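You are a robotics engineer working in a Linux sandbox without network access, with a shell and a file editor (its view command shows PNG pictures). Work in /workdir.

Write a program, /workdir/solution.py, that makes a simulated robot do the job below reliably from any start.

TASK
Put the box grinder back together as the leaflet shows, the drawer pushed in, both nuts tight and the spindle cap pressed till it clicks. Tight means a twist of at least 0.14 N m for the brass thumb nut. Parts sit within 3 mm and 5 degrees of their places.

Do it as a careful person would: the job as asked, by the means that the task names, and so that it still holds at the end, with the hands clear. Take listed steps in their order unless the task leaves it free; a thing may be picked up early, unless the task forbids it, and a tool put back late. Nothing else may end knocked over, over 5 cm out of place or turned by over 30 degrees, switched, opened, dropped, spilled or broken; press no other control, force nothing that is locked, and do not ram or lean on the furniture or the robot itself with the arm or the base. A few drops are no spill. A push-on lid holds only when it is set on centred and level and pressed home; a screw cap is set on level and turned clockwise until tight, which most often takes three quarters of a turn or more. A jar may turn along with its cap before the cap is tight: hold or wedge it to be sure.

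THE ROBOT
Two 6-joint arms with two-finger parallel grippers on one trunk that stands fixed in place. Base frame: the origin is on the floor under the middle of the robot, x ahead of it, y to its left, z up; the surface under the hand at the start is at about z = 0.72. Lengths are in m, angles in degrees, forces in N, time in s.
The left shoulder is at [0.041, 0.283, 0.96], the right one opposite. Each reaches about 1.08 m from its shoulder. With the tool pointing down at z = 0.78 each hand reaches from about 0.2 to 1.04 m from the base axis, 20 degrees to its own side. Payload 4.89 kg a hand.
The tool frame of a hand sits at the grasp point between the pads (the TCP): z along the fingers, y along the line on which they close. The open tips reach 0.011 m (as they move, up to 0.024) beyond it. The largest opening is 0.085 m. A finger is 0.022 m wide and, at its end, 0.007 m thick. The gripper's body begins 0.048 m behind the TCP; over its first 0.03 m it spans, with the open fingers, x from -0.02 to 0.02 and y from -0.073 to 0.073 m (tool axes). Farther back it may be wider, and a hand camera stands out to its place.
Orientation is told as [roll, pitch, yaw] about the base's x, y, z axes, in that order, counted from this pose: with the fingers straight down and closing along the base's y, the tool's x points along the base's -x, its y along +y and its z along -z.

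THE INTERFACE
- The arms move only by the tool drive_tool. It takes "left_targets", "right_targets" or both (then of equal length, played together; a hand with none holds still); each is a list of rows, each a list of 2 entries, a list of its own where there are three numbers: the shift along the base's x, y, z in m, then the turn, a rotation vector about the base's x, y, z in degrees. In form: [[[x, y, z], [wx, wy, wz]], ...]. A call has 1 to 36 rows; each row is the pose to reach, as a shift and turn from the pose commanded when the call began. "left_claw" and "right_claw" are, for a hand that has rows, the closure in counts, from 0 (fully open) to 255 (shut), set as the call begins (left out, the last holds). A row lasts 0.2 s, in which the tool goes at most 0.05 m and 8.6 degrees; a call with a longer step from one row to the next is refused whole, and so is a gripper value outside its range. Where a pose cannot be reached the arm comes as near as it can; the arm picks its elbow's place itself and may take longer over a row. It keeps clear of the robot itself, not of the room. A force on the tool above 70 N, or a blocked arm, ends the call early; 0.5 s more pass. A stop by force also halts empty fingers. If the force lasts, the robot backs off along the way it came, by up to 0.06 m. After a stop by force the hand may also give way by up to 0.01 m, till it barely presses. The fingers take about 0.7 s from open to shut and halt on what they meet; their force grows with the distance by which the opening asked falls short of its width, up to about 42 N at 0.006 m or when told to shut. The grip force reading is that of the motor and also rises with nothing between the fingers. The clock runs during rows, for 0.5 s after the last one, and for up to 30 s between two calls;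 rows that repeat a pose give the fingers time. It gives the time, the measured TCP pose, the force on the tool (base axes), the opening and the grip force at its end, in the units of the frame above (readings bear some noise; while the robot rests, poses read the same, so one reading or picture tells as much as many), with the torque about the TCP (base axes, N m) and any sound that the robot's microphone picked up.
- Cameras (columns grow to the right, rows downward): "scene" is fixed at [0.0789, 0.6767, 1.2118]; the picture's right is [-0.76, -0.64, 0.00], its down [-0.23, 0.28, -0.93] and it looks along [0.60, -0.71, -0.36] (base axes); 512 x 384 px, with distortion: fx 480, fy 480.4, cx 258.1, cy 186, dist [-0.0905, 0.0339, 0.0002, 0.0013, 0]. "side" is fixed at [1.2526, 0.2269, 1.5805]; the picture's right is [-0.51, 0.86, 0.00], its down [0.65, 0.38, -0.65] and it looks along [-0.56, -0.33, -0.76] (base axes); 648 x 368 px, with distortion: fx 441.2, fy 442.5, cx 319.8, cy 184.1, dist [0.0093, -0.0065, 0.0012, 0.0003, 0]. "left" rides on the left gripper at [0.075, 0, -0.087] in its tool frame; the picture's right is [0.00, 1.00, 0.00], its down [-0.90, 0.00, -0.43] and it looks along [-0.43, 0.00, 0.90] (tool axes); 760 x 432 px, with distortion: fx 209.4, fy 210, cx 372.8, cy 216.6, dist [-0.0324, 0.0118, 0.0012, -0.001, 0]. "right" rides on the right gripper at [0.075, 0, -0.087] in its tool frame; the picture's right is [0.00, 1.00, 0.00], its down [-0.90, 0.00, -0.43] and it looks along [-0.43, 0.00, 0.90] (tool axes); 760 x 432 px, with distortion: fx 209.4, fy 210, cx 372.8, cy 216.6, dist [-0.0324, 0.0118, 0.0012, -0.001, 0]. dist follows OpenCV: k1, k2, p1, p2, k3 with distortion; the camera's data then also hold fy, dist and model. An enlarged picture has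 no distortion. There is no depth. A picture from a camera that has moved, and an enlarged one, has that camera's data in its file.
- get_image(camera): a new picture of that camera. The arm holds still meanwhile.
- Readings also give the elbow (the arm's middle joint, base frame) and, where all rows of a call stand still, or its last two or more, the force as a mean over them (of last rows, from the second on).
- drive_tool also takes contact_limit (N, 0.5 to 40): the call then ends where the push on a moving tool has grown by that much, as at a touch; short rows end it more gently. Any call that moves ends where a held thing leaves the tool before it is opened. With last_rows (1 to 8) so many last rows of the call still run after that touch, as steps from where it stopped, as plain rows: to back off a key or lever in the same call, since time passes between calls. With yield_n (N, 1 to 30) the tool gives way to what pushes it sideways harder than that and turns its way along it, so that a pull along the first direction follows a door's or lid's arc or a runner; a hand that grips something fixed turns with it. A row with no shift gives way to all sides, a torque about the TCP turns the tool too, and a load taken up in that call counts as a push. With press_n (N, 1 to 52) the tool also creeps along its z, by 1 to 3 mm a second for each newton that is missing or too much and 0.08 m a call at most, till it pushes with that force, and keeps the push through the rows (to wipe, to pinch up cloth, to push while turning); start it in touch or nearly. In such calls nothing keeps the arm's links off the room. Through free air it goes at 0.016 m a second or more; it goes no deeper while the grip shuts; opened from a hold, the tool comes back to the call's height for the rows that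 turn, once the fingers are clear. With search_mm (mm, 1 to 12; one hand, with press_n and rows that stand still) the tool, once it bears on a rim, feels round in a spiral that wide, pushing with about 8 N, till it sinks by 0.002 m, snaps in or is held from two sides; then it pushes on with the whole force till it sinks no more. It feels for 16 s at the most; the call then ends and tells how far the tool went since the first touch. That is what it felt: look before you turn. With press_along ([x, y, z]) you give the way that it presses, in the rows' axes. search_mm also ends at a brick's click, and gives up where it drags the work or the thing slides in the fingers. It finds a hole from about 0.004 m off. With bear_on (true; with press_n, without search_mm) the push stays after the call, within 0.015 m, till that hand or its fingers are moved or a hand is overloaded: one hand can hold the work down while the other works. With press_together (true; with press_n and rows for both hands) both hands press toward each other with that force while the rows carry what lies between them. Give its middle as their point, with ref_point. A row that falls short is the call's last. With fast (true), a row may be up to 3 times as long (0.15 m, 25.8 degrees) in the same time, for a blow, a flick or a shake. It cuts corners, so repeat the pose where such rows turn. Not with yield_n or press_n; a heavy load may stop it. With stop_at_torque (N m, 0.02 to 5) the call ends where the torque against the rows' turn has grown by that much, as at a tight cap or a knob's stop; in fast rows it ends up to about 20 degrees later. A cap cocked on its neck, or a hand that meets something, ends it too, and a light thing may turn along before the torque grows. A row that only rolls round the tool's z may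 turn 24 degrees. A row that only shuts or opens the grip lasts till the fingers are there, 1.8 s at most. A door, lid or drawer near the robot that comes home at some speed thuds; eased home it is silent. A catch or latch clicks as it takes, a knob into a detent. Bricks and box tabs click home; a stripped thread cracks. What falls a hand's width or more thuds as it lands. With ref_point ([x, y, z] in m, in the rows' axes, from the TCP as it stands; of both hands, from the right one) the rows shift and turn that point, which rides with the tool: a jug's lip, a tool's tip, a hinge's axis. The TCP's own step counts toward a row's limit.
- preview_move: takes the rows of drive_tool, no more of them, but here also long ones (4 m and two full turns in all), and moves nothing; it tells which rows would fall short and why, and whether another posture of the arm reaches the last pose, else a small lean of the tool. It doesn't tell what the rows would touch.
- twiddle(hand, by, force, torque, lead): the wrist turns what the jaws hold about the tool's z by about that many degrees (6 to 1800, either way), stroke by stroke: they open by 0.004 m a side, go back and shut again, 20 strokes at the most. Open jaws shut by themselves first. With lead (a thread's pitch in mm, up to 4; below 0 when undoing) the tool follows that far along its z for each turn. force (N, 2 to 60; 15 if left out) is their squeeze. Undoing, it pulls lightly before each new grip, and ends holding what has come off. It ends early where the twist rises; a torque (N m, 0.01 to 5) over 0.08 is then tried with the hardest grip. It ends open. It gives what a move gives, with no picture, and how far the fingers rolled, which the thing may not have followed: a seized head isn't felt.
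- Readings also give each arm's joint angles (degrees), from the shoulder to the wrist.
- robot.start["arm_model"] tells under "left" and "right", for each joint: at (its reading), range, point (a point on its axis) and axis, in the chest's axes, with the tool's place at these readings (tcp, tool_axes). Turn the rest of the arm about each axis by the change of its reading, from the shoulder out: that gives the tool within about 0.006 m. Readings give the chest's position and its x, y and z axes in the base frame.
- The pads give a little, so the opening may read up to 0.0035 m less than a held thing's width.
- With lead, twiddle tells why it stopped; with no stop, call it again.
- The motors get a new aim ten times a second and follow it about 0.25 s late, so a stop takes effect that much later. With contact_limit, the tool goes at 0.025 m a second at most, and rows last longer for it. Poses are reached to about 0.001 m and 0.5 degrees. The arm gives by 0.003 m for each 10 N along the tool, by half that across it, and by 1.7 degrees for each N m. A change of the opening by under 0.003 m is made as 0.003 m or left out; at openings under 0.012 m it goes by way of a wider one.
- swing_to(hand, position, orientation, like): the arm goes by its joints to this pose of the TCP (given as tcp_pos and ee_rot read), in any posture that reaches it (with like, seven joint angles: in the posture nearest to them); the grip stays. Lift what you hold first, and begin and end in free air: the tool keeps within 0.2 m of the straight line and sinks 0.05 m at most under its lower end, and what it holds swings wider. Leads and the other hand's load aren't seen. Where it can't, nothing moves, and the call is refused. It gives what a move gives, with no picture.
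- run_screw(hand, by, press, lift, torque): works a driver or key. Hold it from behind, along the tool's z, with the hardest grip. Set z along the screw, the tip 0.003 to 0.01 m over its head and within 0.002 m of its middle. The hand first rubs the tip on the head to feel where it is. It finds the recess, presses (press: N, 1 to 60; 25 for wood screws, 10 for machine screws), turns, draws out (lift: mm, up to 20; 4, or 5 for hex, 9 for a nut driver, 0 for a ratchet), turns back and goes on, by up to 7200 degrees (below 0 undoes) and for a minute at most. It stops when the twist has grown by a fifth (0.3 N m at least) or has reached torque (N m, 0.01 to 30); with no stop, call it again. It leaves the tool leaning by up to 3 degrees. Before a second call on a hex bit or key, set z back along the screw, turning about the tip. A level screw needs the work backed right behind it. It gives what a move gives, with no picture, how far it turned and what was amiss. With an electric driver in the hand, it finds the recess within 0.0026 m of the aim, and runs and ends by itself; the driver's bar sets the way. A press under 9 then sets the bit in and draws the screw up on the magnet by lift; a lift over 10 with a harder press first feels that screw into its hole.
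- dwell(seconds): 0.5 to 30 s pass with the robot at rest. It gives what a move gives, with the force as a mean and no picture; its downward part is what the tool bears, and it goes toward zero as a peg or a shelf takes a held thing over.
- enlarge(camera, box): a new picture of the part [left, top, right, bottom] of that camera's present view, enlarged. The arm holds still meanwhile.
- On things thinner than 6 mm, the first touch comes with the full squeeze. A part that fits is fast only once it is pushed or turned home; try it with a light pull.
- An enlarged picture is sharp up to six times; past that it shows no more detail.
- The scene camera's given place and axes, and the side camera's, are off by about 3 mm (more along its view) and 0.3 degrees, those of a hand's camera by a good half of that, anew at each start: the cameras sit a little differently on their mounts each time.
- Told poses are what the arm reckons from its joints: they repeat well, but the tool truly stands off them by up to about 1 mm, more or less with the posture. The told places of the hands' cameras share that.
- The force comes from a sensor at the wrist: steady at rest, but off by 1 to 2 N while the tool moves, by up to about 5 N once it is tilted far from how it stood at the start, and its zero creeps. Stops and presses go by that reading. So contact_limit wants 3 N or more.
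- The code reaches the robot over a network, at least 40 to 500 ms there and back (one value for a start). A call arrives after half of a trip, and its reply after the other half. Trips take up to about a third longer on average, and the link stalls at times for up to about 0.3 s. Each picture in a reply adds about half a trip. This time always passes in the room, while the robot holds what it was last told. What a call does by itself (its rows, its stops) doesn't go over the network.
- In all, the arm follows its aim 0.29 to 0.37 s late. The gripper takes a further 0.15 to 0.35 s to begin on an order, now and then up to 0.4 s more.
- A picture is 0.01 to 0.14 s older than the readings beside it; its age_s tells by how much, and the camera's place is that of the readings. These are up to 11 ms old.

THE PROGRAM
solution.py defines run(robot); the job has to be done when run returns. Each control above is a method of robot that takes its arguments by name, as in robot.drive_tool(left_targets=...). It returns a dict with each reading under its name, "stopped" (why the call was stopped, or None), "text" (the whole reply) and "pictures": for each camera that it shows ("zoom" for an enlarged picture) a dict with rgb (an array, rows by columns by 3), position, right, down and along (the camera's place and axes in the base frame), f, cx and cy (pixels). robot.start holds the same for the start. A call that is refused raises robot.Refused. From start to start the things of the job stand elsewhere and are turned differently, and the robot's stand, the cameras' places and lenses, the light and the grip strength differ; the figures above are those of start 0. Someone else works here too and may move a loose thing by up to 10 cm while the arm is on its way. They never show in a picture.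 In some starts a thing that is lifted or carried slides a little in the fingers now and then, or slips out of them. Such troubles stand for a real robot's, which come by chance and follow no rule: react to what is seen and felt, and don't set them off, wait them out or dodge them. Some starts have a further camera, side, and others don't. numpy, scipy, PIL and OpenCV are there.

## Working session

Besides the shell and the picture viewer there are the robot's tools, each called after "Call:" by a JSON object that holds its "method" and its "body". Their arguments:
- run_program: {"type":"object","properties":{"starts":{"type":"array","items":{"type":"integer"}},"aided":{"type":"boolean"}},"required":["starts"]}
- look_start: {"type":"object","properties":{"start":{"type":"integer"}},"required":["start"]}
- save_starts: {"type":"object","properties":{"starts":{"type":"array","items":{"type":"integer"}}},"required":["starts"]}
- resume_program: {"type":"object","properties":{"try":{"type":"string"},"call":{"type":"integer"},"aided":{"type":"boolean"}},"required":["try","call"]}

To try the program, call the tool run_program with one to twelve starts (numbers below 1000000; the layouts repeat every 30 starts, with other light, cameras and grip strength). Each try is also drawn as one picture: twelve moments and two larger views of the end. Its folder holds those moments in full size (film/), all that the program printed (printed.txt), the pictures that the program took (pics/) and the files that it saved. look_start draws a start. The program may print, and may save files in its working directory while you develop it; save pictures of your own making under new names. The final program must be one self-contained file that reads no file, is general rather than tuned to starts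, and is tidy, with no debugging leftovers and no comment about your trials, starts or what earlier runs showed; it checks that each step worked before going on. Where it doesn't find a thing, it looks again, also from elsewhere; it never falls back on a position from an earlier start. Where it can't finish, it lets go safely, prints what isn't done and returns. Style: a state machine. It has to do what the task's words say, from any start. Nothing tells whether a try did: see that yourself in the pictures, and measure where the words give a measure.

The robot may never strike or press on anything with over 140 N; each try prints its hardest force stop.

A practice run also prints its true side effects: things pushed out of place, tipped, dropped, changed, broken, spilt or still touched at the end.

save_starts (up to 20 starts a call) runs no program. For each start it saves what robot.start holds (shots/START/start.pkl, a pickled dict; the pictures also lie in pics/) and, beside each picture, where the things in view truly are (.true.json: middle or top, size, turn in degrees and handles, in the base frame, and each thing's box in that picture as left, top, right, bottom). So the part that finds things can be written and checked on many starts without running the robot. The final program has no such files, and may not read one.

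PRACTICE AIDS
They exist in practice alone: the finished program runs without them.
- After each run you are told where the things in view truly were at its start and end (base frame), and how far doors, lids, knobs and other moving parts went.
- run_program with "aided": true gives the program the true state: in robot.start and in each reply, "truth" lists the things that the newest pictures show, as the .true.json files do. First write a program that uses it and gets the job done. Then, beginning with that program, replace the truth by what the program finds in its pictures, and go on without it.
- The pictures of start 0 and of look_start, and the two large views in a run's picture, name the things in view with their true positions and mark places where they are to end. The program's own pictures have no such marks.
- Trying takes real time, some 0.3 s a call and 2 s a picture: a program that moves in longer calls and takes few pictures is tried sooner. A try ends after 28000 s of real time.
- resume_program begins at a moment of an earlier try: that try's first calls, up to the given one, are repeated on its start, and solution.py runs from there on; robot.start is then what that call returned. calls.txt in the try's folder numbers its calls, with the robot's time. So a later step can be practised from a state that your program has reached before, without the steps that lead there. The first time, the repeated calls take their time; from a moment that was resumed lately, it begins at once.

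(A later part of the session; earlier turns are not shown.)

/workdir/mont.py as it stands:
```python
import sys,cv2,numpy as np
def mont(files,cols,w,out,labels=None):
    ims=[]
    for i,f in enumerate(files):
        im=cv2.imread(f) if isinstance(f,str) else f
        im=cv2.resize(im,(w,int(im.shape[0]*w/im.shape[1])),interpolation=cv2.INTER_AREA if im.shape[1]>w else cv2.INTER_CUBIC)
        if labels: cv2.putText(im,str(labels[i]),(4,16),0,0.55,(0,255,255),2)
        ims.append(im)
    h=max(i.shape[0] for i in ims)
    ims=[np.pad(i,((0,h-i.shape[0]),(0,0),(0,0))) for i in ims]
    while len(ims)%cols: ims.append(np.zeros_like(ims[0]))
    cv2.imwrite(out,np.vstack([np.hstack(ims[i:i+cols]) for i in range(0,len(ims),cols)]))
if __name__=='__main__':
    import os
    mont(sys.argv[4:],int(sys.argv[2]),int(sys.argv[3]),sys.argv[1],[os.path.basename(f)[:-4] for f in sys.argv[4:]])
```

Call:
{"method": "run_program", "body": {"starts": [126,130,131,132,133,134,135,136,137,138], "aided": true}}

```text
start 126: the program ran to its end; ended at 585 s after 296 calls; force stops 0; side effects: grinder spindle on the floor; picture: runs/034_start126/film.png
truly, at the start (base frame, m): grinder box middle [0.764, -0.046, 0.775], turned -29.0 degrees; grounds drawer middle [0.604, -0.271, 0.75], turned -123.0 degrees; burr ring middle [0.613, 0.069, 0.737], turned -63.0 degrees; burr spindle middle [0.984, -0.171, 0.728], turned 102.0 degrees; grinder hopper middle [0.825, 0.175, 0.751], turned 0.0 degrees; grinder crank middle [0.88, -0.341, 0.744], turned 73.0 degrees; brass thumb nut middle [0.72, -0.315, 0.736], turned -90.0 degrees; brass thumb nut middle [0.755, -0.297, 0.736], turned -95.0 degrees; spindle cap middle [0.809, -0.417, 0.728], turned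 -27.0 degrees; grey work board middle [0.765, -0.07, 0.73], turned -90.0 degrees; blue shorts middle [0.876, 0.384, 0.752], its own corners (two of the hem, then the upper outer ends) [[0.863, 0.337, 0.721], [0.989, 0.349, 0.721], [0.994, 0.458, 0.726], [0.863, 0.483, 0.723]], the middle of its top edge [0.953, 0.408, 0.721], 18% lying open
truly, at the end (base frame, m): grinder box middle [0.764, -0.046, 0.775], turned -29.0 degrees; grounds drawer middle [0.753, -0.065, 0.761], turned -29.0 degrees; burr ring middle [0.764, -0.046, 0.807], turned -29.0 degrees; burr spindle middle [1.835, -0.137, 0.008], turned -24.0 degrees; grinder hopper middle [0.825, 0.175, 0.751], turned 0.0 degrees; grinder crank middle [0.88, -0.341, 0.744], turned 73.0 degrees; brass thumb nut middle [0.72, -0.315, 0.736], turned -90.0 degrees; brass thumb nut middle [0.755, -0.297, 0.736], turned -95.0 degrees; spindle cap middle [0.809, -0.417, 0.728], turned -27.0 degrees
truly, parts that move: sandwich press switch turns from -7 (shut) to 7 (open) degrees: -7 at the start, -7 to -7 on the way, -7 at the end; kitchen scale tare button slides from 0 (shut) to 2 (open) mm: -0 at the start, -0 to -0 on the way, -0 at the end; sandwich press plate turns from 0 (shut) to 100 (open) degrees: -0 at the start, -0 to -0 on the way, -0 at the end
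carry: the spindle has slipped out of the fingers
carry: the spindle has slipped out of the fingers
carry: the spindle has slipped out of the fingers
choose: the spindle was not found
not done: spindle, hopper, first nut, second nut, crank, cap, the turn of the crank

start 130: the program ran to its end; ended at 645 s after 294 calls; force stops 0; side effects: none; picture: runs/034_start130/film.png
truly, at the start (base frame, m): grinder box middle [0.806, -0.065, 0.775], turned 103.0 degrees; grounds drawer middle [0.669, -0.208, 0.751], turned -82.0 degrees; burr ring middle [0.68, -0.095, 0.739], turned -51.0 degrees; burr spindle middle [0.99, 0.026, 0.764], turned -52.0 degrees; grinder hopper middle [0.875, 0.125, 0.751], turned 0.0 degrees; grinder crank middle [0.712, -0.377, 0.744], turned -25.0 degrees; brass thumb nut middle [0.763, -0.49, 0.727], turned -96.0 degrees; brass thumb nut middle [0.845, -0.403, 0.736], turned 117.0 degrees; spindle cap middle [0.872, -0.464, 0.728], turned 153.0 degrees; sandwich press switch middle [0.72, -0.859, 0.928], turned to -7.0 degrees (shut -7.0, open 7.0)
truly, at the end (base frame, m): grinder box middle [0.789, -0.03, 0.775], turned 28.0 degrees; grounds drawer middle [0.8, -0.049, 0.761], turned 28.0 degrees; burr ring middle [0.789, -0.029, 0.807], turned 28.0 degrees; burr spindle middle [0.79, -0.03, 0.831], turned 129.0 degrees; grinder hopper middle [0.79, -0.029, 0.829], turned -107.0 degrees; grinder crank middle [0.712, -0.377, 0.744], turned -25.0 degrees; brass thumb nut middle [0.763, -0.49, 0.727], turned -96.0 degrees; brass thumb nut middle [0.842, -0.027, 0.804], turned 161.0 degrees; spindle cap middle [0.872, -0.464, 0.728], turned 153.0 degrees
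truly, parts that move: sandwich press switch turns from -7 (shut) to 7 (open) degrees: -7 at the start, -7 to -7 on the way, -7 at the end; kitchen scale tare button slides from 0 (shut) to 2 (open) mm: -0 at the start, -0 to -0 on the way, -0 at the end
DROP spindle
carry: dropped
DROP first nut
carry: dropped
carry: the right arm finds no free way
carry: the right arm finds no free way
carry: the right arm finds no free way
carry: the right arm finds no free way
carry: the right arm finds no free way
carry: the right arm finds no free way
carry: the right arm finds no free way
carry: the right arm finds no free way
carry: the right arm finds no free way
carry: the right arm finds no free way
carry: the right arm finds no free way
carry: the right arm finds no free way
not done: first nut, second nut, crank, cap, the turn of the crank

start 131: the program ran to its end; ended at 1074 s after 510 calls; force stops 0; side effects: none; picture: runs/034_start131/film.png
truly, at the start (base frame, m): grinder box middle [0.795, 0.03, 0.775], turned -90.0 degrees; grounds drawer middle [0.651, -0.045, 0.749], turned -27.0 degrees; burr ring middle [0.7, 0.227, 0.739], turned 62.0 degrees; burr spindle middle [0.908, -0.126, 0.772], turned -47.0 degrees; grinder hopper middle [0.875, 0.275, 0.751], turned 0.0 degrees; grinder crank middle [0.759, -0.294, 0.741], turned -152.0 degrees; brass thumb nut middle [0.947, -0.346, 0.727], turned -153.0 degrees; brass thumb nut middle [0.685, -0.234, 0.736], turned 38.0 degrees; spindle cap middle [0.853, -0.219, 0.737], turned 38.0 degrees; sandwich press switch middle [0.72, -0.709, 0.928], turned to -7.0 degrees (shut -7.0, open 7.0); leaflet middle [1.094, -0.35, 0.853], turned -88.0 degrees
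truly, at the end (base frame, m): grinder box middle [0.795, 0.03, 0.775], turned -90.0 degrees; grounds drawer middle [0.773, 0.03, 0.761], turned -90.0 degrees; burr ring middle [0.795, 0.03, 0.807], turned -90.0 degrees; burr spindle middle [0.796, 0.03, 0.832], turned 0.0 degrees; grinder hopper middle [0.796, 0.031, 0.829], turned -45.0 degrees; grinder crank middle [0.796, -0.007, 0.865], turned -90.0 degrees; brass thumb nut middle [0.843, -0.018, 0.818], turned -140.0 degrees; brass thumb nut middle [0.747, 0.078, 0.818], turned 58.0 degrees; spindle cap middle [0.796, 0.03, 0.874], turned 0.0 degrees; sandwich press switch middle [0.72, -0.709, 0.928], turned to -7.0 degrees (shut -7.0, open 7.0)
truly, parts that move: sandwich press switch turns from -7 (shut) to 7 (open) degrees: -7 at the start, -7 to -7 on the way, -7 at the end; sandwich press plate turns from 0 (shut) to 100 (open) degrees: -0 at the start, -0 to -0 on the way, -0 at the end; kitchen scale tare button slides from 0 (shut) to 2 (open) mm: -0 at the start, -0 to -0 on the way, -0 at the end
insert: the drawer has slid in the fingers
DROP ring
carry: dropped
DROP cap
carry: dropped
carry: the cap has slipped out of the fingers
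the grinder is together

start 132: the program ran to its end; ended at 714 s after 390 calls; force stops 0; side effects: none; picture: runs/034_start132/film.png
truly, at the start (base frame, m): grinder box middle [0.766, 0.152, 0.775], turned -89.0 degrees; grounds drawer middle [0.681, -0.027, 0.751], turned 82.0 degrees; burr ring middle [0.642, 0.132, 0.739], turned -78.0 degrees; burr spindle middle [0.97, 0.219, 0.728], turned 110.0 degrees; grinder hopper middle [0.825, 0.325, 0.751], turned 0.0 degrees; grinder crank middle [0.764, -0.282, 0.735], turned 12.0 degrees; brass thumb nut middle [0.635, -0.218, 0.736], turned 176.0 degrees; brass thumb nut middle [0.868, -0.224, 0.736], turned -68.0 degrees; spindle cap middle [0.809, -0.202, 0.737], turned 5.0 degrees; grey work board middle [0.765, 0.08, 0.73], turned -90.0 degrees
truly, at the end (base frame, m): grinder box middle [0.515, 0.096, 0.766], turned -75.0 degrees; grounds drawer middle [0.493, 0.09, 0.752], turned -75.0 degrees; burr ring middle [0.515, 0.096, 0.798], turned -75.0 degrees; burr spindle middle [0.515, 0.096, 0.823], turned 176.0 degrees; grinder hopper middle [0.515, 0.096, 0.82], turned -30.0 degrees; grinder crank middle [0.764, -0.282, 0.735], turned 12.0 degrees; brass thumb nut middle [0.574, 0.062, 0.809], turned 175.0 degrees; brass thumb nut middle [0.517, 0.13, 0.843], turned -37.0 degrees; spindle cap middle [0.809, -0.202, 0.737], turned 5.0 degrees
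truly, parts that move: sandwich press switch turns from -7 (shut) to 7 (open) degrees: -7 at the start, -7 to -7 on the way, -7 at the end; sandwich press plate turns from 0 (shut) to 100 (open) degrees: -0 at the start, -0 to -0 on the way, -0 at the end; kitchen scale tare button slides from 0 (shut) to 2 (open) mm: -0 at the start, -0 to -0 on the way, -0 at the end
pick: the spindle has slipped out of the fingers
insert: the hopper has slid in the fingers
DROP second nut
carry: dropped
choose: the second nut was not found
not done: second nut, crank, cap, the turn of the crank

start 133: the program ran to its end; ended at 802 s after 359 calls; force stops 0; side effects: none; picture: runs/034_start133/film.png
truly, at the start (base frame, m): grinder box middle [0.879, -0.039, 0.775], turned -161.0 degrees; grounds drawer middle [0.802, -0.215, 0.751], turned -90.0 degrees; burr ring middle [0.805, 0.092, 0.739], turned -13.0 degrees; burr spindle middle [1.02, 0.019, 0.764], turned 148.0 degrees; grinder hopper middle [0.925, 0.175, 0.751], turned 0.0 degrees; grinder crank middle [0.983, -0.297, 0.744], turned -90.0 degrees; brass thumb nut middle [0.874, -0.348, 0.736], turned 116.0 degrees; brass thumb nut middle [0.816, -0.374, 0.736], turned 124.0 degrees; spindle cap middle [0.957, -0.368, 0.737], turned 12.0 degrees; grey work board middle [0.865, -0.07, 0.73], turned -90.0 degrees
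truly, at the end (base frame, m): grinder box middle [0.795, -0.023, 0.775], turned -101.0 degrees; grounds drawer middle [0.773, -0.019, 0.761], turned -101.0 degrees; burr ring middle [0.795, -0.023, 0.807], turned -101.0 degrees; burr spindle middle [0.795, -0.023, 0.831], turned 146.0 degrees; grinder hopper middle [0.795, -0.023, 0.829], turned -56.0 degrees; grinder crank middle [0.983, -0.297, 0.744], turned -90.0 degrees; brass thumb nut middle [0.874, -0.348, 0.736], turned 116.0 degrees; brass thumb nut middle [0.805, -0.014, 0.828], turned 126.0 degrees; spindle cap middle [0.957, -0.368, 0.737], turned 12.0 degrees
truly, parts that move: sandwich press switch turns from -7 (shut) to 7 (open) degrees: -7 at the start, -7 to -7 on the way, -7 at the end; kitchen scale tare button slides from 0 (shut) to 2 (open) mm: -0 at the start, -0 to -0 on the way, -0 at the end
DROP ring
carry: dropped
DROP first nut
carry: dropped
choose: the first nut was not found
not done: first nut, second nut, crank, cap, the turn of the crank

start 134: the program ran to its end; ended at 755 s after 344 calls; force stops 0; side effects: none; picture: runs/034_start134/film.png
truly, at the start (base frame, m): grinder box middle [0.72, 0.051, 0.775], turned 88.0 degrees; grounds drawer middle [0.661, -0.179, 0.751], turned -10.0 degrees; burr ring middle [0.666, 0.179, 0.739], turned -135.0 degrees; burr spindle middle [0.866, -0.084, 0.772], turned 103.0 degrees; grinder hopper middle [0.806, 0.229, 0.751], turned 0.0 degrees; grinder crank middle [0.883, -0.324, 0.744], turned -72.0 degrees; brass thumb nut middle [0.663, -0.292, 0.736], turned 40.0 degrees; brass thumb nut middle [0.793, -0.377, 0.727], turned 175.0 degrees; spindle cap middle [0.826, -0.309, 0.737],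 turned -128.0 degrees; grey work board middle [0.748, -0.016, 0.73], turned -90.0 degrees; blue shorts middle [0.876, 0.433, 0.752], its own corners (two of the hem, then the upper outer ends) [[0.863, 0.387, 0.721], [0.989, 0.399, 0.721], [0.994, 0.507, 0.726], [0.863, 0.533, 0.723]], the middle of its top edge [0.953, 0.458, 0.721], 18% lying open
truly, at the end (base frame, m): grinder box middle [0.677, 0.014, 0.775], turned 88.0 degrees; grounds drawer middle [0.699, 0.013, 0.761], turned 88.0 degrees; burr ring middle [0.677, 0.014, 0.807], turned -91.0 degrees; burr spindle middle [0.677, 0.013, 0.832], turned 122.0 degrees; grinder hopper middle [0.678, 0.013, 0.829], turned -46.0 degrees; grinder crank middle [0.883, -0.325, 0.744], turned -72.0 degrees; brass thumb nut middle [0.663, -0.292, 0.736], turned 40.0 degrees; brass thumb nut middle [0.646, 0.026, 0.852], turned -157.0 degrees; spindle cap middle [0.826, -0.309, 0.737], turned -128.0 degrees
truly, parts that move: sandwich press switch turns from -7 (shut) to 7 (open) degrees: -7 at the start, -7 to -7 on the way, -7 at the end; sandwich press plate turns from 0 (shut) to 100 (open) degrees: -0 at the start, -0 to -0 on the way, -0 at the end
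insert: the hopper has slid in the fingers
DROP first nut
carry: dropped
choose: the first nut was not found
not done: first nut, second nut, crank, cap, the turn of the crank

start 135: the program ran to its end; ended at 1207 s after 533 calls; force stops 0; side effects: none; picture: runs/034_start135/film.png
truly, at the start (base frame, m): grinder box middle [0.678, 0.117, 0.775], turned 97.0 degrees; grounds drawer middle [0.692, -0.046, 0.751], turned 3.0 degrees; burr ring middle [0.642, 0.361, 0.739], turned -133.0 degrees; burr spindle middle [0.76, 0.26, 0.772], turned -112.0 degrees; grinder hopper middle [0.777, 0.337, 0.751], turned 1.0 degrees; grinder crank middle [0.836, -0.183, 0.744], turned 97.0 degrees; brass thumb nut middle [0.628, -0.179, 0.736], turned -51.0 degrees; brass thumb nut middle [0.668, -0.237, 0.731], turned -5.0 degrees; spindle cap middle [0.775, -0.185, 0.737], turned -103.0 degrees; blue shorts middle [0.826, 0.533, 0.752], its own corners (two of the hem, then the upper outer ends) [[0.813, 0.487, 0.721], [0.939, 0.499, 0.721], [0.945, 0.607, 0.726], [0.813, 0.633, 0.723]], the middle of its top edge [0.903, 0.558, 0.721], 18% lying open
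truly, at the end (base frame, m): grinder box middle [0.649, 0.133, 0.775], turned 7.0 degrees; grounds drawer middle [0.652, 0.111, 0.761], turned 7.0 degrees; burr ring middle [0.649, 0.133, 0.807], turned -173.0 degrees; burr spindle middle [0.649, 0.134, 0.832], turned -173.0 degrees; grinder hopper middle [0.649, 0.133, 0.829], turned 52.0 degrees; grinder crank middle [0.687, 0.138, 0.865], turned 7.0 degrees; brass thumb nut middle [0.691, 0.187, 0.818], turned -45.0 degrees; brass thumb nut middle [0.607, 0.08, 0.818], turned -48.0 degrees; spindle cap middle [0.65, 0.134, 0.874], turned -133.0 degrees; sandwich press switch middle [0.62, -0.659, 0.928], turned to -7.0 degrees (shut -7.0, open 7.0)
truly, parts that move: sandwich press switch turns from -7 (shut) to 7 (open) degrees: -7 at the start, -7 to -7 on the way, -7 at the end; sandwich press plate turns from 0 (shut) to 100 (open) degrees: -0 at the start, -0 to -0 on the way, -0 at the end
pick: the drawer is no longer where it was
DROP ring
carry: dropped
insert: the ring has slid in the fingers
DROP second nut
carry: dropped
the grinder is together

start 136: the program ran to its end; ended at 1130 s after 582 calls; force stops 0; side effects: none; picture: runs/034_start136/film.png
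truly, at the start (base frame, m): grinder box middle [0.677, 0.086, 0.775], turned -70.0 degrees; grounds drawer middle [0.653, -0.048, 0.751], turned -90.0 degrees; burr ring middle [0.644, 0.311, 0.739], turned 130.0 degrees; burr spindle middle [0.812, 0.108, 0.772], turned -127.0 degrees; grinder hopper middle [0.775, 0.342, 0.751], turned 0.0 degrees; grinder crank middle [0.833, -0.13, 0.744], turned -90.0 degrees; brass thumb nut middle [0.759, -0.281, 0.727], turned -71.0 degrees; brass thumb nut middle [0.639, -0.176, 0.736], turned 77.0 degrees; spindle cap middle [0.773, -0.169, 0.737], turned -73.0 degrees; blue shorts middle [0.826, 0.534, 0.752], its own corners (two of the hem, then the upper outer ends) [[0.813, 0.487, 0.721], [0.939, 0.499, 0.721], [0.944, 0.608, 0.726], [0.813, 0.633, 0.723]], the middle of its top edge [0.903, 0.558, 0.721], 18% lying open; grey work board middle [0.715, 0.097, 0.73], turned -90.0 degrees
truly, at the end (base frame, m): grinder box middle [0.677, 0.086, 0.775], turned -70.0 degrees; grounds drawer middle [0.656, 0.078, 0.761], turned -70.0 degrees; burr ring middle [0.678, 0.085, 0.807], turned 110.0 degrees; burr spindle middle [0.677, 0.085, 0.832], turned -70.0 degrees; grinder hopper middle [0.677, 0.085, 0.829], turned -25.0 degrees; grinder crank middle [0.69, 0.05, 0.865], turned -70.0 degrees; brass thumb nut middle [0.739, 0.057, 0.818], turned 14.0 degrees; brass thumb nut middle [0.616, 0.114, 0.818], turned 111.0 degrees; spindle cap middle [0.678, 0.085, 0.874], turned 3.0 degrees; sandwich press switch middle [0.62, -0.659, 0.928], turned to -7.0 degrees (shut -7.0, open 7.0)
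truly, parts that move: sandwich press switch turns from -7 (shut) to 7 (open) degrees: -7 at the start, -7 to -7 on the way, -7 at the end; sandwich press plate turns from 0 (shut) to 100 (open) degrees: -0 at the start, -0 to -0 on the way, -0 at the end; mill crank turns from 0 (shut) to 360 (open) degrees: 0 at the start, 0 to 0 on the way, 0 at the end; kitchen scale tare button slides from 0 (shut) to 2 (open) mm: -0 at the start, -0 to -0 on the way, -0 at the end
pick: the ring has slipped out of the fingers
insert: the ring has slid in the fingers
DROP first nut
carry: dropped
pick: the fingers did not close on the second nut
carry: the second nut has slipped out of the fingers
DROP second nut
carry: dropped
carry: the crank has slipped out of the fingers
insert: the crank does not go in
the grinder is together

start 137: the program ran to its end; ended at 1011 s after 481 calls; force stops 0; side effects: none; picture: runs/034_start137/film.png
truly, at the start (base frame, m): grinder box middle [0.692, 0.08, 0.775], turned 123.0 degrees; grounds drawer middle [0.702, -0.063, 0.751], turned -89.0 degrees; burr ring middle [0.63, 0.236, 0.739], turned 15.0 degrees; burr spindle middle [0.824, 0.213, 0.772], turned 50.0 degrees; grinder hopper middle [0.818, 0.328, 0.751], turned 1.0 degrees; grinder crank middle [0.877, -0.226, 0.744], turned 129.0 degrees; brass thumb nut middle [0.73, -0.201, 0.736], turned 15.0 degrees; brass thumb nut middle [0.659, -0.218, 0.736], turned -117.0 degrees; spindle cap middle [0.807, -0.26, 0.728], turned 167.0 degrees; grey work board middle [0.762, 0.083, 0.73], turned -89.0 degrees
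truly, at the end (base frame, m): grinder box middle [0.691, 0.097, 0.775], turned 17.0 degrees; grounds drawer middle [0.697, 0.075, 0.761], turned 17.0 degrees; burr ring middle [0.691, 0.097, 0.807], turned 17.0 degrees; burr spindle middle [0.691, 0.097, 0.832], turned 16.0 degrees; grinder hopper middle [0.691, 0.097, 0.829], turned 62.0 degrees; grinder crank middle [0.728, 0.107, 0.865], turned 16.0 degrees; brass thumb nut middle [0.659, 0.036, 0.818], turned 27.0 degrees; brass thumb nut middle [0.723, 0.157, 0.818], turned -88.0 degrees; spindle cap middle [0.692, 0.097, 0.874], turned 151.0 degrees; sandwich press switch middle [0.67, -0.659, 0.928], turned to -7.0 degrees (shut -7.0, open 7.0)
truly, parts that move: sandwich press switch turns from -7 (shut) to 7 (open) degrees: -7 at the start, -7 to -7 on the way, -7 at the end; sandwich press plate turns from 0 (shut) to 100 (open) degrees: -0 at the start, -0 to -0 on the way, -0 at the end; kitchen scale tare button slides from 0 (shut) to 2 (open) mm: -0 at the start, -0 to -0 on the way, -0 at the end
DROP ring
carry: dropped
DROP spindle
carry: dropped
carry: the first nut has slipped out of the fingers
the grinder is together

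start 138: the program ran to its end; ended at 901 s after 496 calls; force stops 0; side effects: none; picture: runs/034_start138/film.png
truly, at the start (base frame, m): grinder box middle [0.686, 0.115, 0.775], turned -140.0 degrees; grounds drawer middle [0.631, -0.136, 0.751], turned -85.0 degrees; burr ring middle [0.639, 0.291, 0.739], turned -5.0 degrees; burr spindle middle [0.91, 0.066, 0.772], turned -12.0 degrees; grinder hopper middle [0.825, 0.275, 0.751], turned 0.0 degrees; grinder crank middle [0.903, -0.302, 0.741], turned 99.0 degrees; brass thumb nut middle [0.779, -0.272, 0.736], turned 155.0 degrees; brass thumb nut middle [0.662, -0.219, 0.736], turned -138.0 degrees; spindle cap middle [0.812, -0.317, 0.728], turned -47.0 degrees; blue shorts middle [0.876, 0.483, 0.752], its own corners (two of the hem, then the upper outer ends) [[0.863, 0.437, 0.721], [0.989, 0.449, 0.721], [0.994, 0.557, 0.726], [0.863, 0.583, 0.723]], the middle of its top edge [0.953, 0.508, 0.721], 18% lying open
truly, at the end (base frame, m): grinder box middle [0.685, 0.115, 0.775], turned -96.0 degrees; grounds drawer middle [0.663, 0.117, 0.761], turned -96.0 degrees; burr ring middle [0.685, 0.115, 0.807], turned -96.0 degrees; burr spindle middle [0.686, 0.114, 0.832], turned -6.0 degrees; grinder hopper middle [0.686, 0.114, 0.829], turned -51.0 degrees; grinder crank middle [0.682, 0.076, 0.865], turned -96.0 degrees; brass thumb nut middle [0.643, 0.167, 0.818], turned -172.0 degrees; brass thumb nut middle [0.728, 0.062, 0.818], turned -174.0 degrees; spindle cap middle [0.686, 0.113, 0.874], turned -10.0 degrees; sandwich press switch middle [0.67, -0.709, 0.928], turned to -7.0 degrees (shut -7.0, open 7.0)
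truly, parts that move: sandwich press switch turns from -7 (shut) to 7 (open) degrees: -7 at the start, -7 to -7 on the way, -7 at the end; kitchen scale tare button slides from 0 (shut) to 2 (open) mm: -0 at the start, -0 to -0 on the way, -0 at the end; sandwich press plate turns from 0 (shut) to 100 (open) degrees: -0 at the start, -0 to -0 on the way, -0 at the end
DROP first nut
carry: dropped
DROP crank
carry: dropped
the grinder is together
```

```bash
cd /workdir; awk '/## pick spindle/{f=1} f' runs/034_start126/log.txt | head -60 | cut -c1-190
```

```text
[195s c104 v42] ## pick spindle
[195s c104 v42]   pick right 360 c3.6 lean 112 tilt 16 (941.3 -172.9 734.2 y-178.2 t96.5)
[201s c106 v43]   refit spindle True 0.74 d[-0.71  0.37 -0.58] r[-0.   -0.09 -1.45]
[208s c110 v43] ## carry spindle
[208s c111 v44]   grip spindle [0.76, 0.77] d[-0.4   0.15  0.2 ] r[0.1  0.49 0.28] w12.9
[208s c111 v44]   place rest (543.9 5.7 734.3 y0.0 t97.4) c0.0
[210s c112 v44]     drive_tool {} | stopped in row 4 (right hand): the held thing left the tool
[210s c112 v44] !!  Trouble the spindle has slipped out of the fingers
[210s c112 v44] ## recover spindle
[212s c113 v44] ## choose spindle
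[225s c118 v46]   search spindle 0.11 (957.1 -166.1 735.4 y6.1 t99.6)
[233s c122 v48]   search spindle 1.18 (967.2 -167.5 731.6 y55.4 t96.5)
[233s c122 v48]   cand spindle [np.float64(1.18)] (967.2 -167.5 731.6 y55.4 t96.5)
[246s c127 v50]   search spindle 1.32 (966.9 -167.5 733.3 y61.8 t96.8)
[246s c127 v50] ## pick spindle
[246s c127 v50]   pick right 549 c4.6 lean 120 tilt 23 (966.9 -167.5 733.3 y-175.6 t96.8)
[254s c129 v51]   refit spindle True 0.84 d[ 0.98 -0.73 -0.24] r[-0.02  0.03  0.5 ]
[261s c133 v51] ## carry spindle
[261s c134 v52]   grip spindle [0.82, 0.82] d[ 0.16 -0.09  0.02] r[-0.13  0.45 -0.41] w12.9
[261s c134 v52]   place rest (543.9 5.7 734.3 y0.0 t97.4) c0.0
[263s c135 v52]     drive_tool {} | stopped in row 4 (right hand): the held thing left the tool
[263s c135 v52] !!  Trouble the spindle has slipped out of the fingers
[263s c135 v52] ## recover spindle
[265s c136 v52] ## choose spindle
[278s c141 v54]   search spindle -1.00 (1011.2 -164.3 685.6 y0.0 t0.0)
[288s c145 v56]   search spindle 1.15 (1014.7 -165.9 733.6 y-0.4 t97.1)
[288s c145 v56]   search spindle 0.29 (957.7 -327.8 735.0 y-111.5 t97.8)
[288s c145 v56]   cand spindle [np.float64(1.15), np.float64(0.29)] (1014.7 -165.9 733.6 y-0.4 t97.1)
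[296s c149 v58]   search spindle 1.15 (1014.3 -166.4 734.1 y-9.5 t97.1)
[296s c149 v58] ## pick spindle
[296s c149 v58]   pick right 746 c5.8 lean 128 tilt 30 (1014.3 -166.4 734.1 y-170.9 t97.1)
[302s c151 v59]   refit spindle True 0.85 d[ 0.94  0.09 -0.29] r[ 0.    0.04 -0.12]
[309s c155 v59] ## carry spindle
[309s c156 v60]   grip spindle [0.84, 0.65] d[-0.56 -0.43 -0.64] r[-0.33  0.5  -0.52] w12.9
[309s c156 v60]   place rest (543.9 5.7 734.3 y0.0 t97.4) c0.0
[312s c157 v60]     drive_tool {} | heard: thud / stopped in row 6 (right hand): the held thing left the tool
[312s c157 v60] !!  Trouble the spindle has slipped out of the fingers
[312s c157 v60] ## recover spindle
[314s c158 v60]       TRUE burr spindle [1850. -201.    8.] 76.0 97
[314s c158 v60] ## choose spindle
[318s c159 v60]       TRUE burr spindle [1835. -137.    8.] -24.0 97
[326s c163 v62]   search spindle -1.00 (1037.2 -163.9 686.0 y0.0 t0.0)
[336s c167 v64]   search spindle 0.16 (909.5 -14.6 743.8 y-68.1 t98.1)
[336s c167 v64]   search spindle -0.00 (1152.1 22.7 735.9 y-107.3 t99.5)
[336s c167 v64]   search spindle 0.50 (954.9 -366.5 734.7 y101.7 t97.9)
[336s c167 v64]   search spindle -0.02 (1156.4 -39.3 732.4 y125.2 t97.1)
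[336s c167 v64]   cand spindle [np.float64(0.5), np.float64(0.16), np.float64(-0.0), np.float64(-0.02)] (954.9 -366.5 734.7 y101.7 t97.9)
[354s c172 v66]   search spindle 0.50 (953.3 -343.8 719.5 y2.9 t3.8)
[360s c176 v68]   search spindle 0.15 (752.8 -43.9 813.4 y-0.2 t22.4)
[360s c176 v68]   search spindle 0.24 (775.1 -52.8 839.9 y109.0 t118.9)
[360s c176 v68]   search spindle -0.08 (883.9 -47.5 820.1 y136.4 t101.0)
[360s c176 v68]   search spindle 0.23 (671.2 -76.3 795.9 y-151.0 t79.3)
[360s c176 v68]   cand spindle [np.float64(0.24), np.float64(0.23), np.float64(0.15), np.float64(-0.08)] (775.1 -52.8 839.9 y109.0 t118.9)
[387s c195 v80]   cand spindle [np.float64(0.2), np.float64(0.16), np.float64(0.15), np.float64(0.03)] (973.6 327.6 731.5 y-134.7 t92.3)
[387s c195 v80]   cand spindle [np.float64(0.23), np.float64(0.23), np.float64(0.2), np.float64(0.16), np.float64(0.15), np.float64(0.12), np.float64(0.09), np.float64(0.03)] (888.2 296.0 71
[406s c200 v82]   search spindle 0.20 (923.2 294.2 730.5 y-159.1 t96.6)
[411s c204 v84]   search spindle 0.17 (925.3 288.2 734.7 y162.7 t97.4)
[416s c208 v86]   search spindle -0.03 (963.7 292.3 733.9 y-166.3 t95.6)
[424s c212 v88]   search spindle -0.19 (1000.0 371.7 739.5 y82.8 t100.6)
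[436s c217 v90]   search spindle 0.18 (761.8 -27.9 842.0 y-43.1 t118.2)
```

```bash
cd /workdir && for s in 130 131 132 133 134 135 136 137 138; do echo == $s; awk '/DROP/{f=1} f&&!/##|!!|TRUE|doorway/{print} /\]   pick (left|right)/{f=0}' runs/034_start$s/log.txt | cut -d']' -f2- | cut -c1-110 | head -16; done
```

```text
== 130
 DROP spindle (7.0 -54.1 87.2 y-44.7 t0.2)
   search spindle 0.06 (785.6 -27.6 835.0 y-48.7 t114.8)
   cand spindle [] 
   search spindle 0.08 (774.4 -42.8 847.6 y34.4 t122.7)
   search spindle 0.21 (790.5 -24.3 829.8 y-152.3 t109.2)
   search spindle 0.15 (784.0 -32.5 829.8 y68.8 t100.6)
   search spindle 0.19 (788.8 -21.1 824.9 y-111.1 t96.1)
   cand spindle [np.float64(0.21), np.float64(0.19), np.float64(0.15), np.float64(0.08)] (790.5 -24.3 829.8 y-
   cand spindle [np.float64(1.21), np.float64(0.43), np.float64(0.26), np.float64(0.1)] (873.5 -228.3 739.6 y1
   search spindle 1.37 (873.4 -227.7 742.1 y46.8 t97.1)
   pick right 153 c2.4 lean 98 tilt 0 (873.4 -227.7 742.1 y84.8 t97.1)
 DROP first nut (47.6 -21.4 137.8 y-15.2 t0.2)
   search first nut 1.21 (841.3 -26.6 797.2 y0.0 t0.9)
   pick right 0 c0.0 lean 0 tilt 0 (841.5 -26.6 797.2 y-1.4 t0.0)
== 131
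 DROP ring (-34.0 -4.4 100.6 y-0.2 t0.3)
   search ring 1.11 (790.0 73.6 802.0 y90.9 t15.8)
   pick left 6 c0.8 lean 0 tilt 16 (790.0 73.6 802.0 y-89.1 t15.8)
 DROP cap (35.9 0.5 152.1 y109.6 t0.3)
   search cap 0.24 (791.7 7.7 824.7 y-86.8 t116.6)
   cand cap [] 
   cand cap [] 
   cand cap [np.float64(0.86), np.float64(0.41), -1.0, -1.0] (787.0 -61.2 736.8 y-102.1 t90.4)
   search cap 1.06 (786.9 -61.4 738.2 y-103.3 t90.6)
   pick right 51 c2.5 lean 30 tilt 61 (786.9 -61.4 738.2 y78.5 t90.6)
== 132
 DROP second nut (-31.9 11.1 147.8 y105.0 t0.1)
   search second nut 0.22 (504.7 128.0 813.2 y107.3 t36.7)
   cand second nut [] 
   cand second nut [] 
   cand second nut [np.float64(0.34), np.float64(0.27), np.float64(0.23), np.float64(-0.06)] (940.2 468.2 726.
   cand second nut [np.float64(0.43), np.float64(0.41), np.float64(0.34), np.float64(0.27), np.float64(0.23), 
   search second nut 0.09 (878.4 445.0 732.2 y-84.5 t93.1)
   search second nut -1.00 (1000.2 595.1 722.8 y0.0 t0.0)
   search second nut -1.00 (942.0 473.2 723.8 y0.0 t0.0)
   search second nut 0.10 (880.6 446.2 732.8 y84.2 t89.8)
   cand second nut [] 
   cand second nut [np.float64(0.51), np.float64(0.28), np.float64(0.21), -1.0] (997.4 562.5 725.8 y180.0 t57.
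   search second nut -1.00 (1003.3 562.4 722.5 y0.0 t0.0)
   cand second nut [] 
   cand second nut [np.float64(0.6), np.float64(0.4), np.float64(0.39), np.float64(0.32)] (997.1 565.7 726.2 y
   search second nut -1.00 (1003.3 565.8 722.6 y0.0 t0.0)
== 133
 DROP ring (-34.6 9.3 100.7 y0.3 t0.3)
   search ring 0.91 (811.4 17.4 801.7 y78.1 t15.9)
   pick left 0 c0.2 lean 0 tilt 16 (811.4 17.4 801.7 y-101.9 t15.9)
 DROP first nut (-27.0 14.2 153.1 y104.8 t0.3)
   search first nut 0.32 (814.3 -0.7 825.4 y51.1 t69.6)
   cand first nut [] 
   cand first nut [] 
   cand first nut [np.float64(0.37), np.float64(0.37), np.float64(0.2), np.float64(0.2)] (992.8 284.4 730.9 y-
   cand first nut [np.float64(0.37), np.float64(0.37), np.float64(0.2), np.float64(0.2), np.float64(0.2), np.f
   search first nut 0.20 (986.6 298.3 734.3 y-77.1 t100.6)
   search first nut -0.06 (1096.1 417.6 726.2 y-180.0 t59.1)
   search first nut 0.08 (967.3 294.0 731.4 y-82.0 t99.0)
   search first nut -1.00 (875.8 372.4 724.8 y0.0 t0.0)
   cand first nut [] 
   cand first nut [np.float64(0.38), np.float64(0.25), -1.0, -1.0] (961.2 293.7 732.3 y-85.3 t98.2)
   cand first nut [np.float64(0.41), np.float64(0.38), np.float64(0.25), np.float64(0.21), np.float64(0.21), -
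== 134
 DROP first nut (11.1 31.4 143.2 y-74.9 t0.1)
   search first nut 0.20 (653.1 14.5 820.9 y-0.2 t27.3)
   cand first nut [] 
   cand first nut [] 
   cand first nut [np.float64(0.21), np.float64(0.19), np.float64(0.11), np.float64(0.1)] (1012.2 -177.9 731.1
   cand first nut [np.float64(0.48), np.float64(0.39), np.float64(0.25), np.float64(0.24), np.float64(0.21), n
   search first nut 0.13 (866.2 327.4 731.5 y-83.2 t83.4)
   search first nut -0.10 (1008.5 462.6 731.8 y171.0 t101.0)
   search first nut -0.05 (965.5 -192.4 723.7 y40.1 t42.0)
   search first nut 0.12 (962.7 -199.1 731.0 y-179.6 t93.6)
   cand first nut [] 
   cand first nut [np.float64(0.47), np.float64(0.46), np.float64(0.4), np.float64(0.19)] (995.6 467.7 726.4 y
   cand first nut [np.float64(0.47), np.float64(0.46), np.float64(0.4), np.float64(0.34), np.float64(0.32), np
   search first nut -1.00 (1001.5 467.7 723.1 y0.0 t0.0)
   search first nut -0.12 (1006.5 458.5 732.1 y165.0 t95.9)
   search first nut 0.18 (882.1 349.1 730.4 y-110.3 t91.9)
== 135
 DROP ring (7.1 47.7 109.2 y-179.9 t0.2)
   search ring 0.92 (650.5 182.5 796.2 y5.9 t0.1)
   pick left 1 c0.2 lean 0 tilt 0 (650.5 182.5 796.2 y-174.0 t0.0)
 DROP second nut (-47.4 17.1 137.7 y-15.4 t0.1)
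   search second nut 1.13 (599.6 144.4 797.1 y0.0 t0.5)
   pick left 6 c1.0 lean 0 tilt 0 (599.5 144.4 797.0 y-18.5 t0.0)
== 136
 DROP first nut (-47.6 19.3 138.1 y104.7 t0.4)
   search first nut 0.88 (680.6 136.2 797.1 y0.0 t0.7)
   pick left 0 c0.0 lean 0 tilt 0 (680.5 136.3 797.0 y-95.3 t0.1)
 DROP second nut (-22.3 -31.5 137.9 y60.1 t0.1)
   search second nut 0.02 (644.9 99.8 825.9 y165.6 t79.1)
   cand second nut [] 
   cand second nut [] 
   cand second nut [np.float64(0.83)] (660.1 -90.1 738.2 y-160.2 t90.6)
   search second nut 0.86 (658.9 -88.4 740.4 y150.3 t90.0)
   pick right 30 c1.9 lean 45 tilt 45 (658.9 -88.4 740.4 y-157.0 t90.0)
== 137
 DROP ring (9.0 -33.6 100.1 y-179.9 t0.2)
   search ring 1.10 (711.4 63.1 802.2 y18.3 t18.0)
   pick right 0 c0.2 lean 0 tilt 18 (711.4 63.1 802.2 y18.3 t18.0)
 DROP spindle (-19.8 35.2 96.5 y-30.0 t0.1)
   search spindle 0.92 (660.5 123.8 795.9 y-1.6 t0.1)
   pick left 0 c0.0 lean 0 tilt 0 (660.5 123.7 796.1 y-19.1 t0.0)
== 138
 DROP first nut (-52.5 16.1 132.5 y135.0 t0.4)
   search first nut 0.87 (706.4 165.9 797.5 y57.8 t1.1)
   pick left 0 c0.0 lean 0 tilt 0 (706.4 165.6 797.5 y66.5 t0.0)
 DROP crank (-72.3 13.1 169.6 y-4.8 t0.1)
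   refit box True 0.91 d[-0.98  0.35 -0.09] r[ 0.02 -0.06 -0.2 ]
   refit box True 0.9 d[-0.06 -0.55  0.08] r[-0.05  0.02 -0.08]
   refit spindle True 0.87 (0.6 0.9 58.0 y82.0 t0.3)
   search crank 0.06 (662.5 171.3 838.8 y-43.7 t147.4)
   cand crank [] 
   cand crank [] 
   cand crank [np.float64(1.09), np.float64(0.48), np.float64(0.19), np.float64(0.16)] (899.2 129.0 737.7 y169
   search crank 0.94 (899.3 129.8 737.2 y169.9 t90.1)
   pick left 2070 c4.9 lean 45 tilt 45 (899.3 129.8 737.2 y169.9 t90.1)
```

```bash
cd /workdir && grep -h -B3 "left the tool" runs/0{27,28,30,31,34}*/log.txt | grep -E "left the tool" | sed -E 's/.*(drive_tool.*)/\1/' | cut -c1-100 | sed 's/: the held thing left the tool//; s/drive_tool //' | sort | uniq -c; ls runs/034_start126/film; cd runs/034_start126/pics; F=($(ls *_zoom.png)); python /workdir/mont.py /workdir/v/m.png 3 520 ${F[42]} ${F[43]} ${F[46]} ${F[51]} ${F[58]} ${F[59]}
```

```text
      1 {'contact_limit': 8} | stopped in row 1 (right hand)
      3 {'contact_limit': 8} | stopped in row 2 (left hand)
      4 {'contact_limit': 8} | stopped in row 2 (right hand)
      1 {} | heard: thud / stopped in row 14 (right hand)
      2 {} | heard: thud / stopped in row 16 (right hand)
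      1 {} | heard: thud / stopped in row 5 (right hand)
      3 {} | heard: thud / stopped in row 6 (right hand)
      1 {} | heard: thud / stopped in row 7 (right hand)
      1 {} | heard: thud / stopped in row 8 (left hand)
      1 {} | heard: thud / stopped in row 8 (right hand)
      1 {} | heard: thud / stops so far: 2, the hardest at 106 N / stopped in row 12 (right hand)
      1 {} | stopped in row 4 (left hand)
      2 {} | stopped in row 4 (right hand)
      3 {} | stopped in row 5 (right hand)
      1 {} | stopped in row 6 (right hand)
      1 {} | stopped in row 7 (left hand)
      3 {} | stopped in row 7 (right hand)
      1 {} | stops so far: 2, the hardest at 106 N / stopped in row 6 (left hand): the held thing
00_0s.png
01_51s.png
02_78s.png
03_97s.png
04_126s.png
05_170s.png
06_212s.png
07_270s.png
08_345s.png
09_424s.png
10_526s.png
11_585s.png
```

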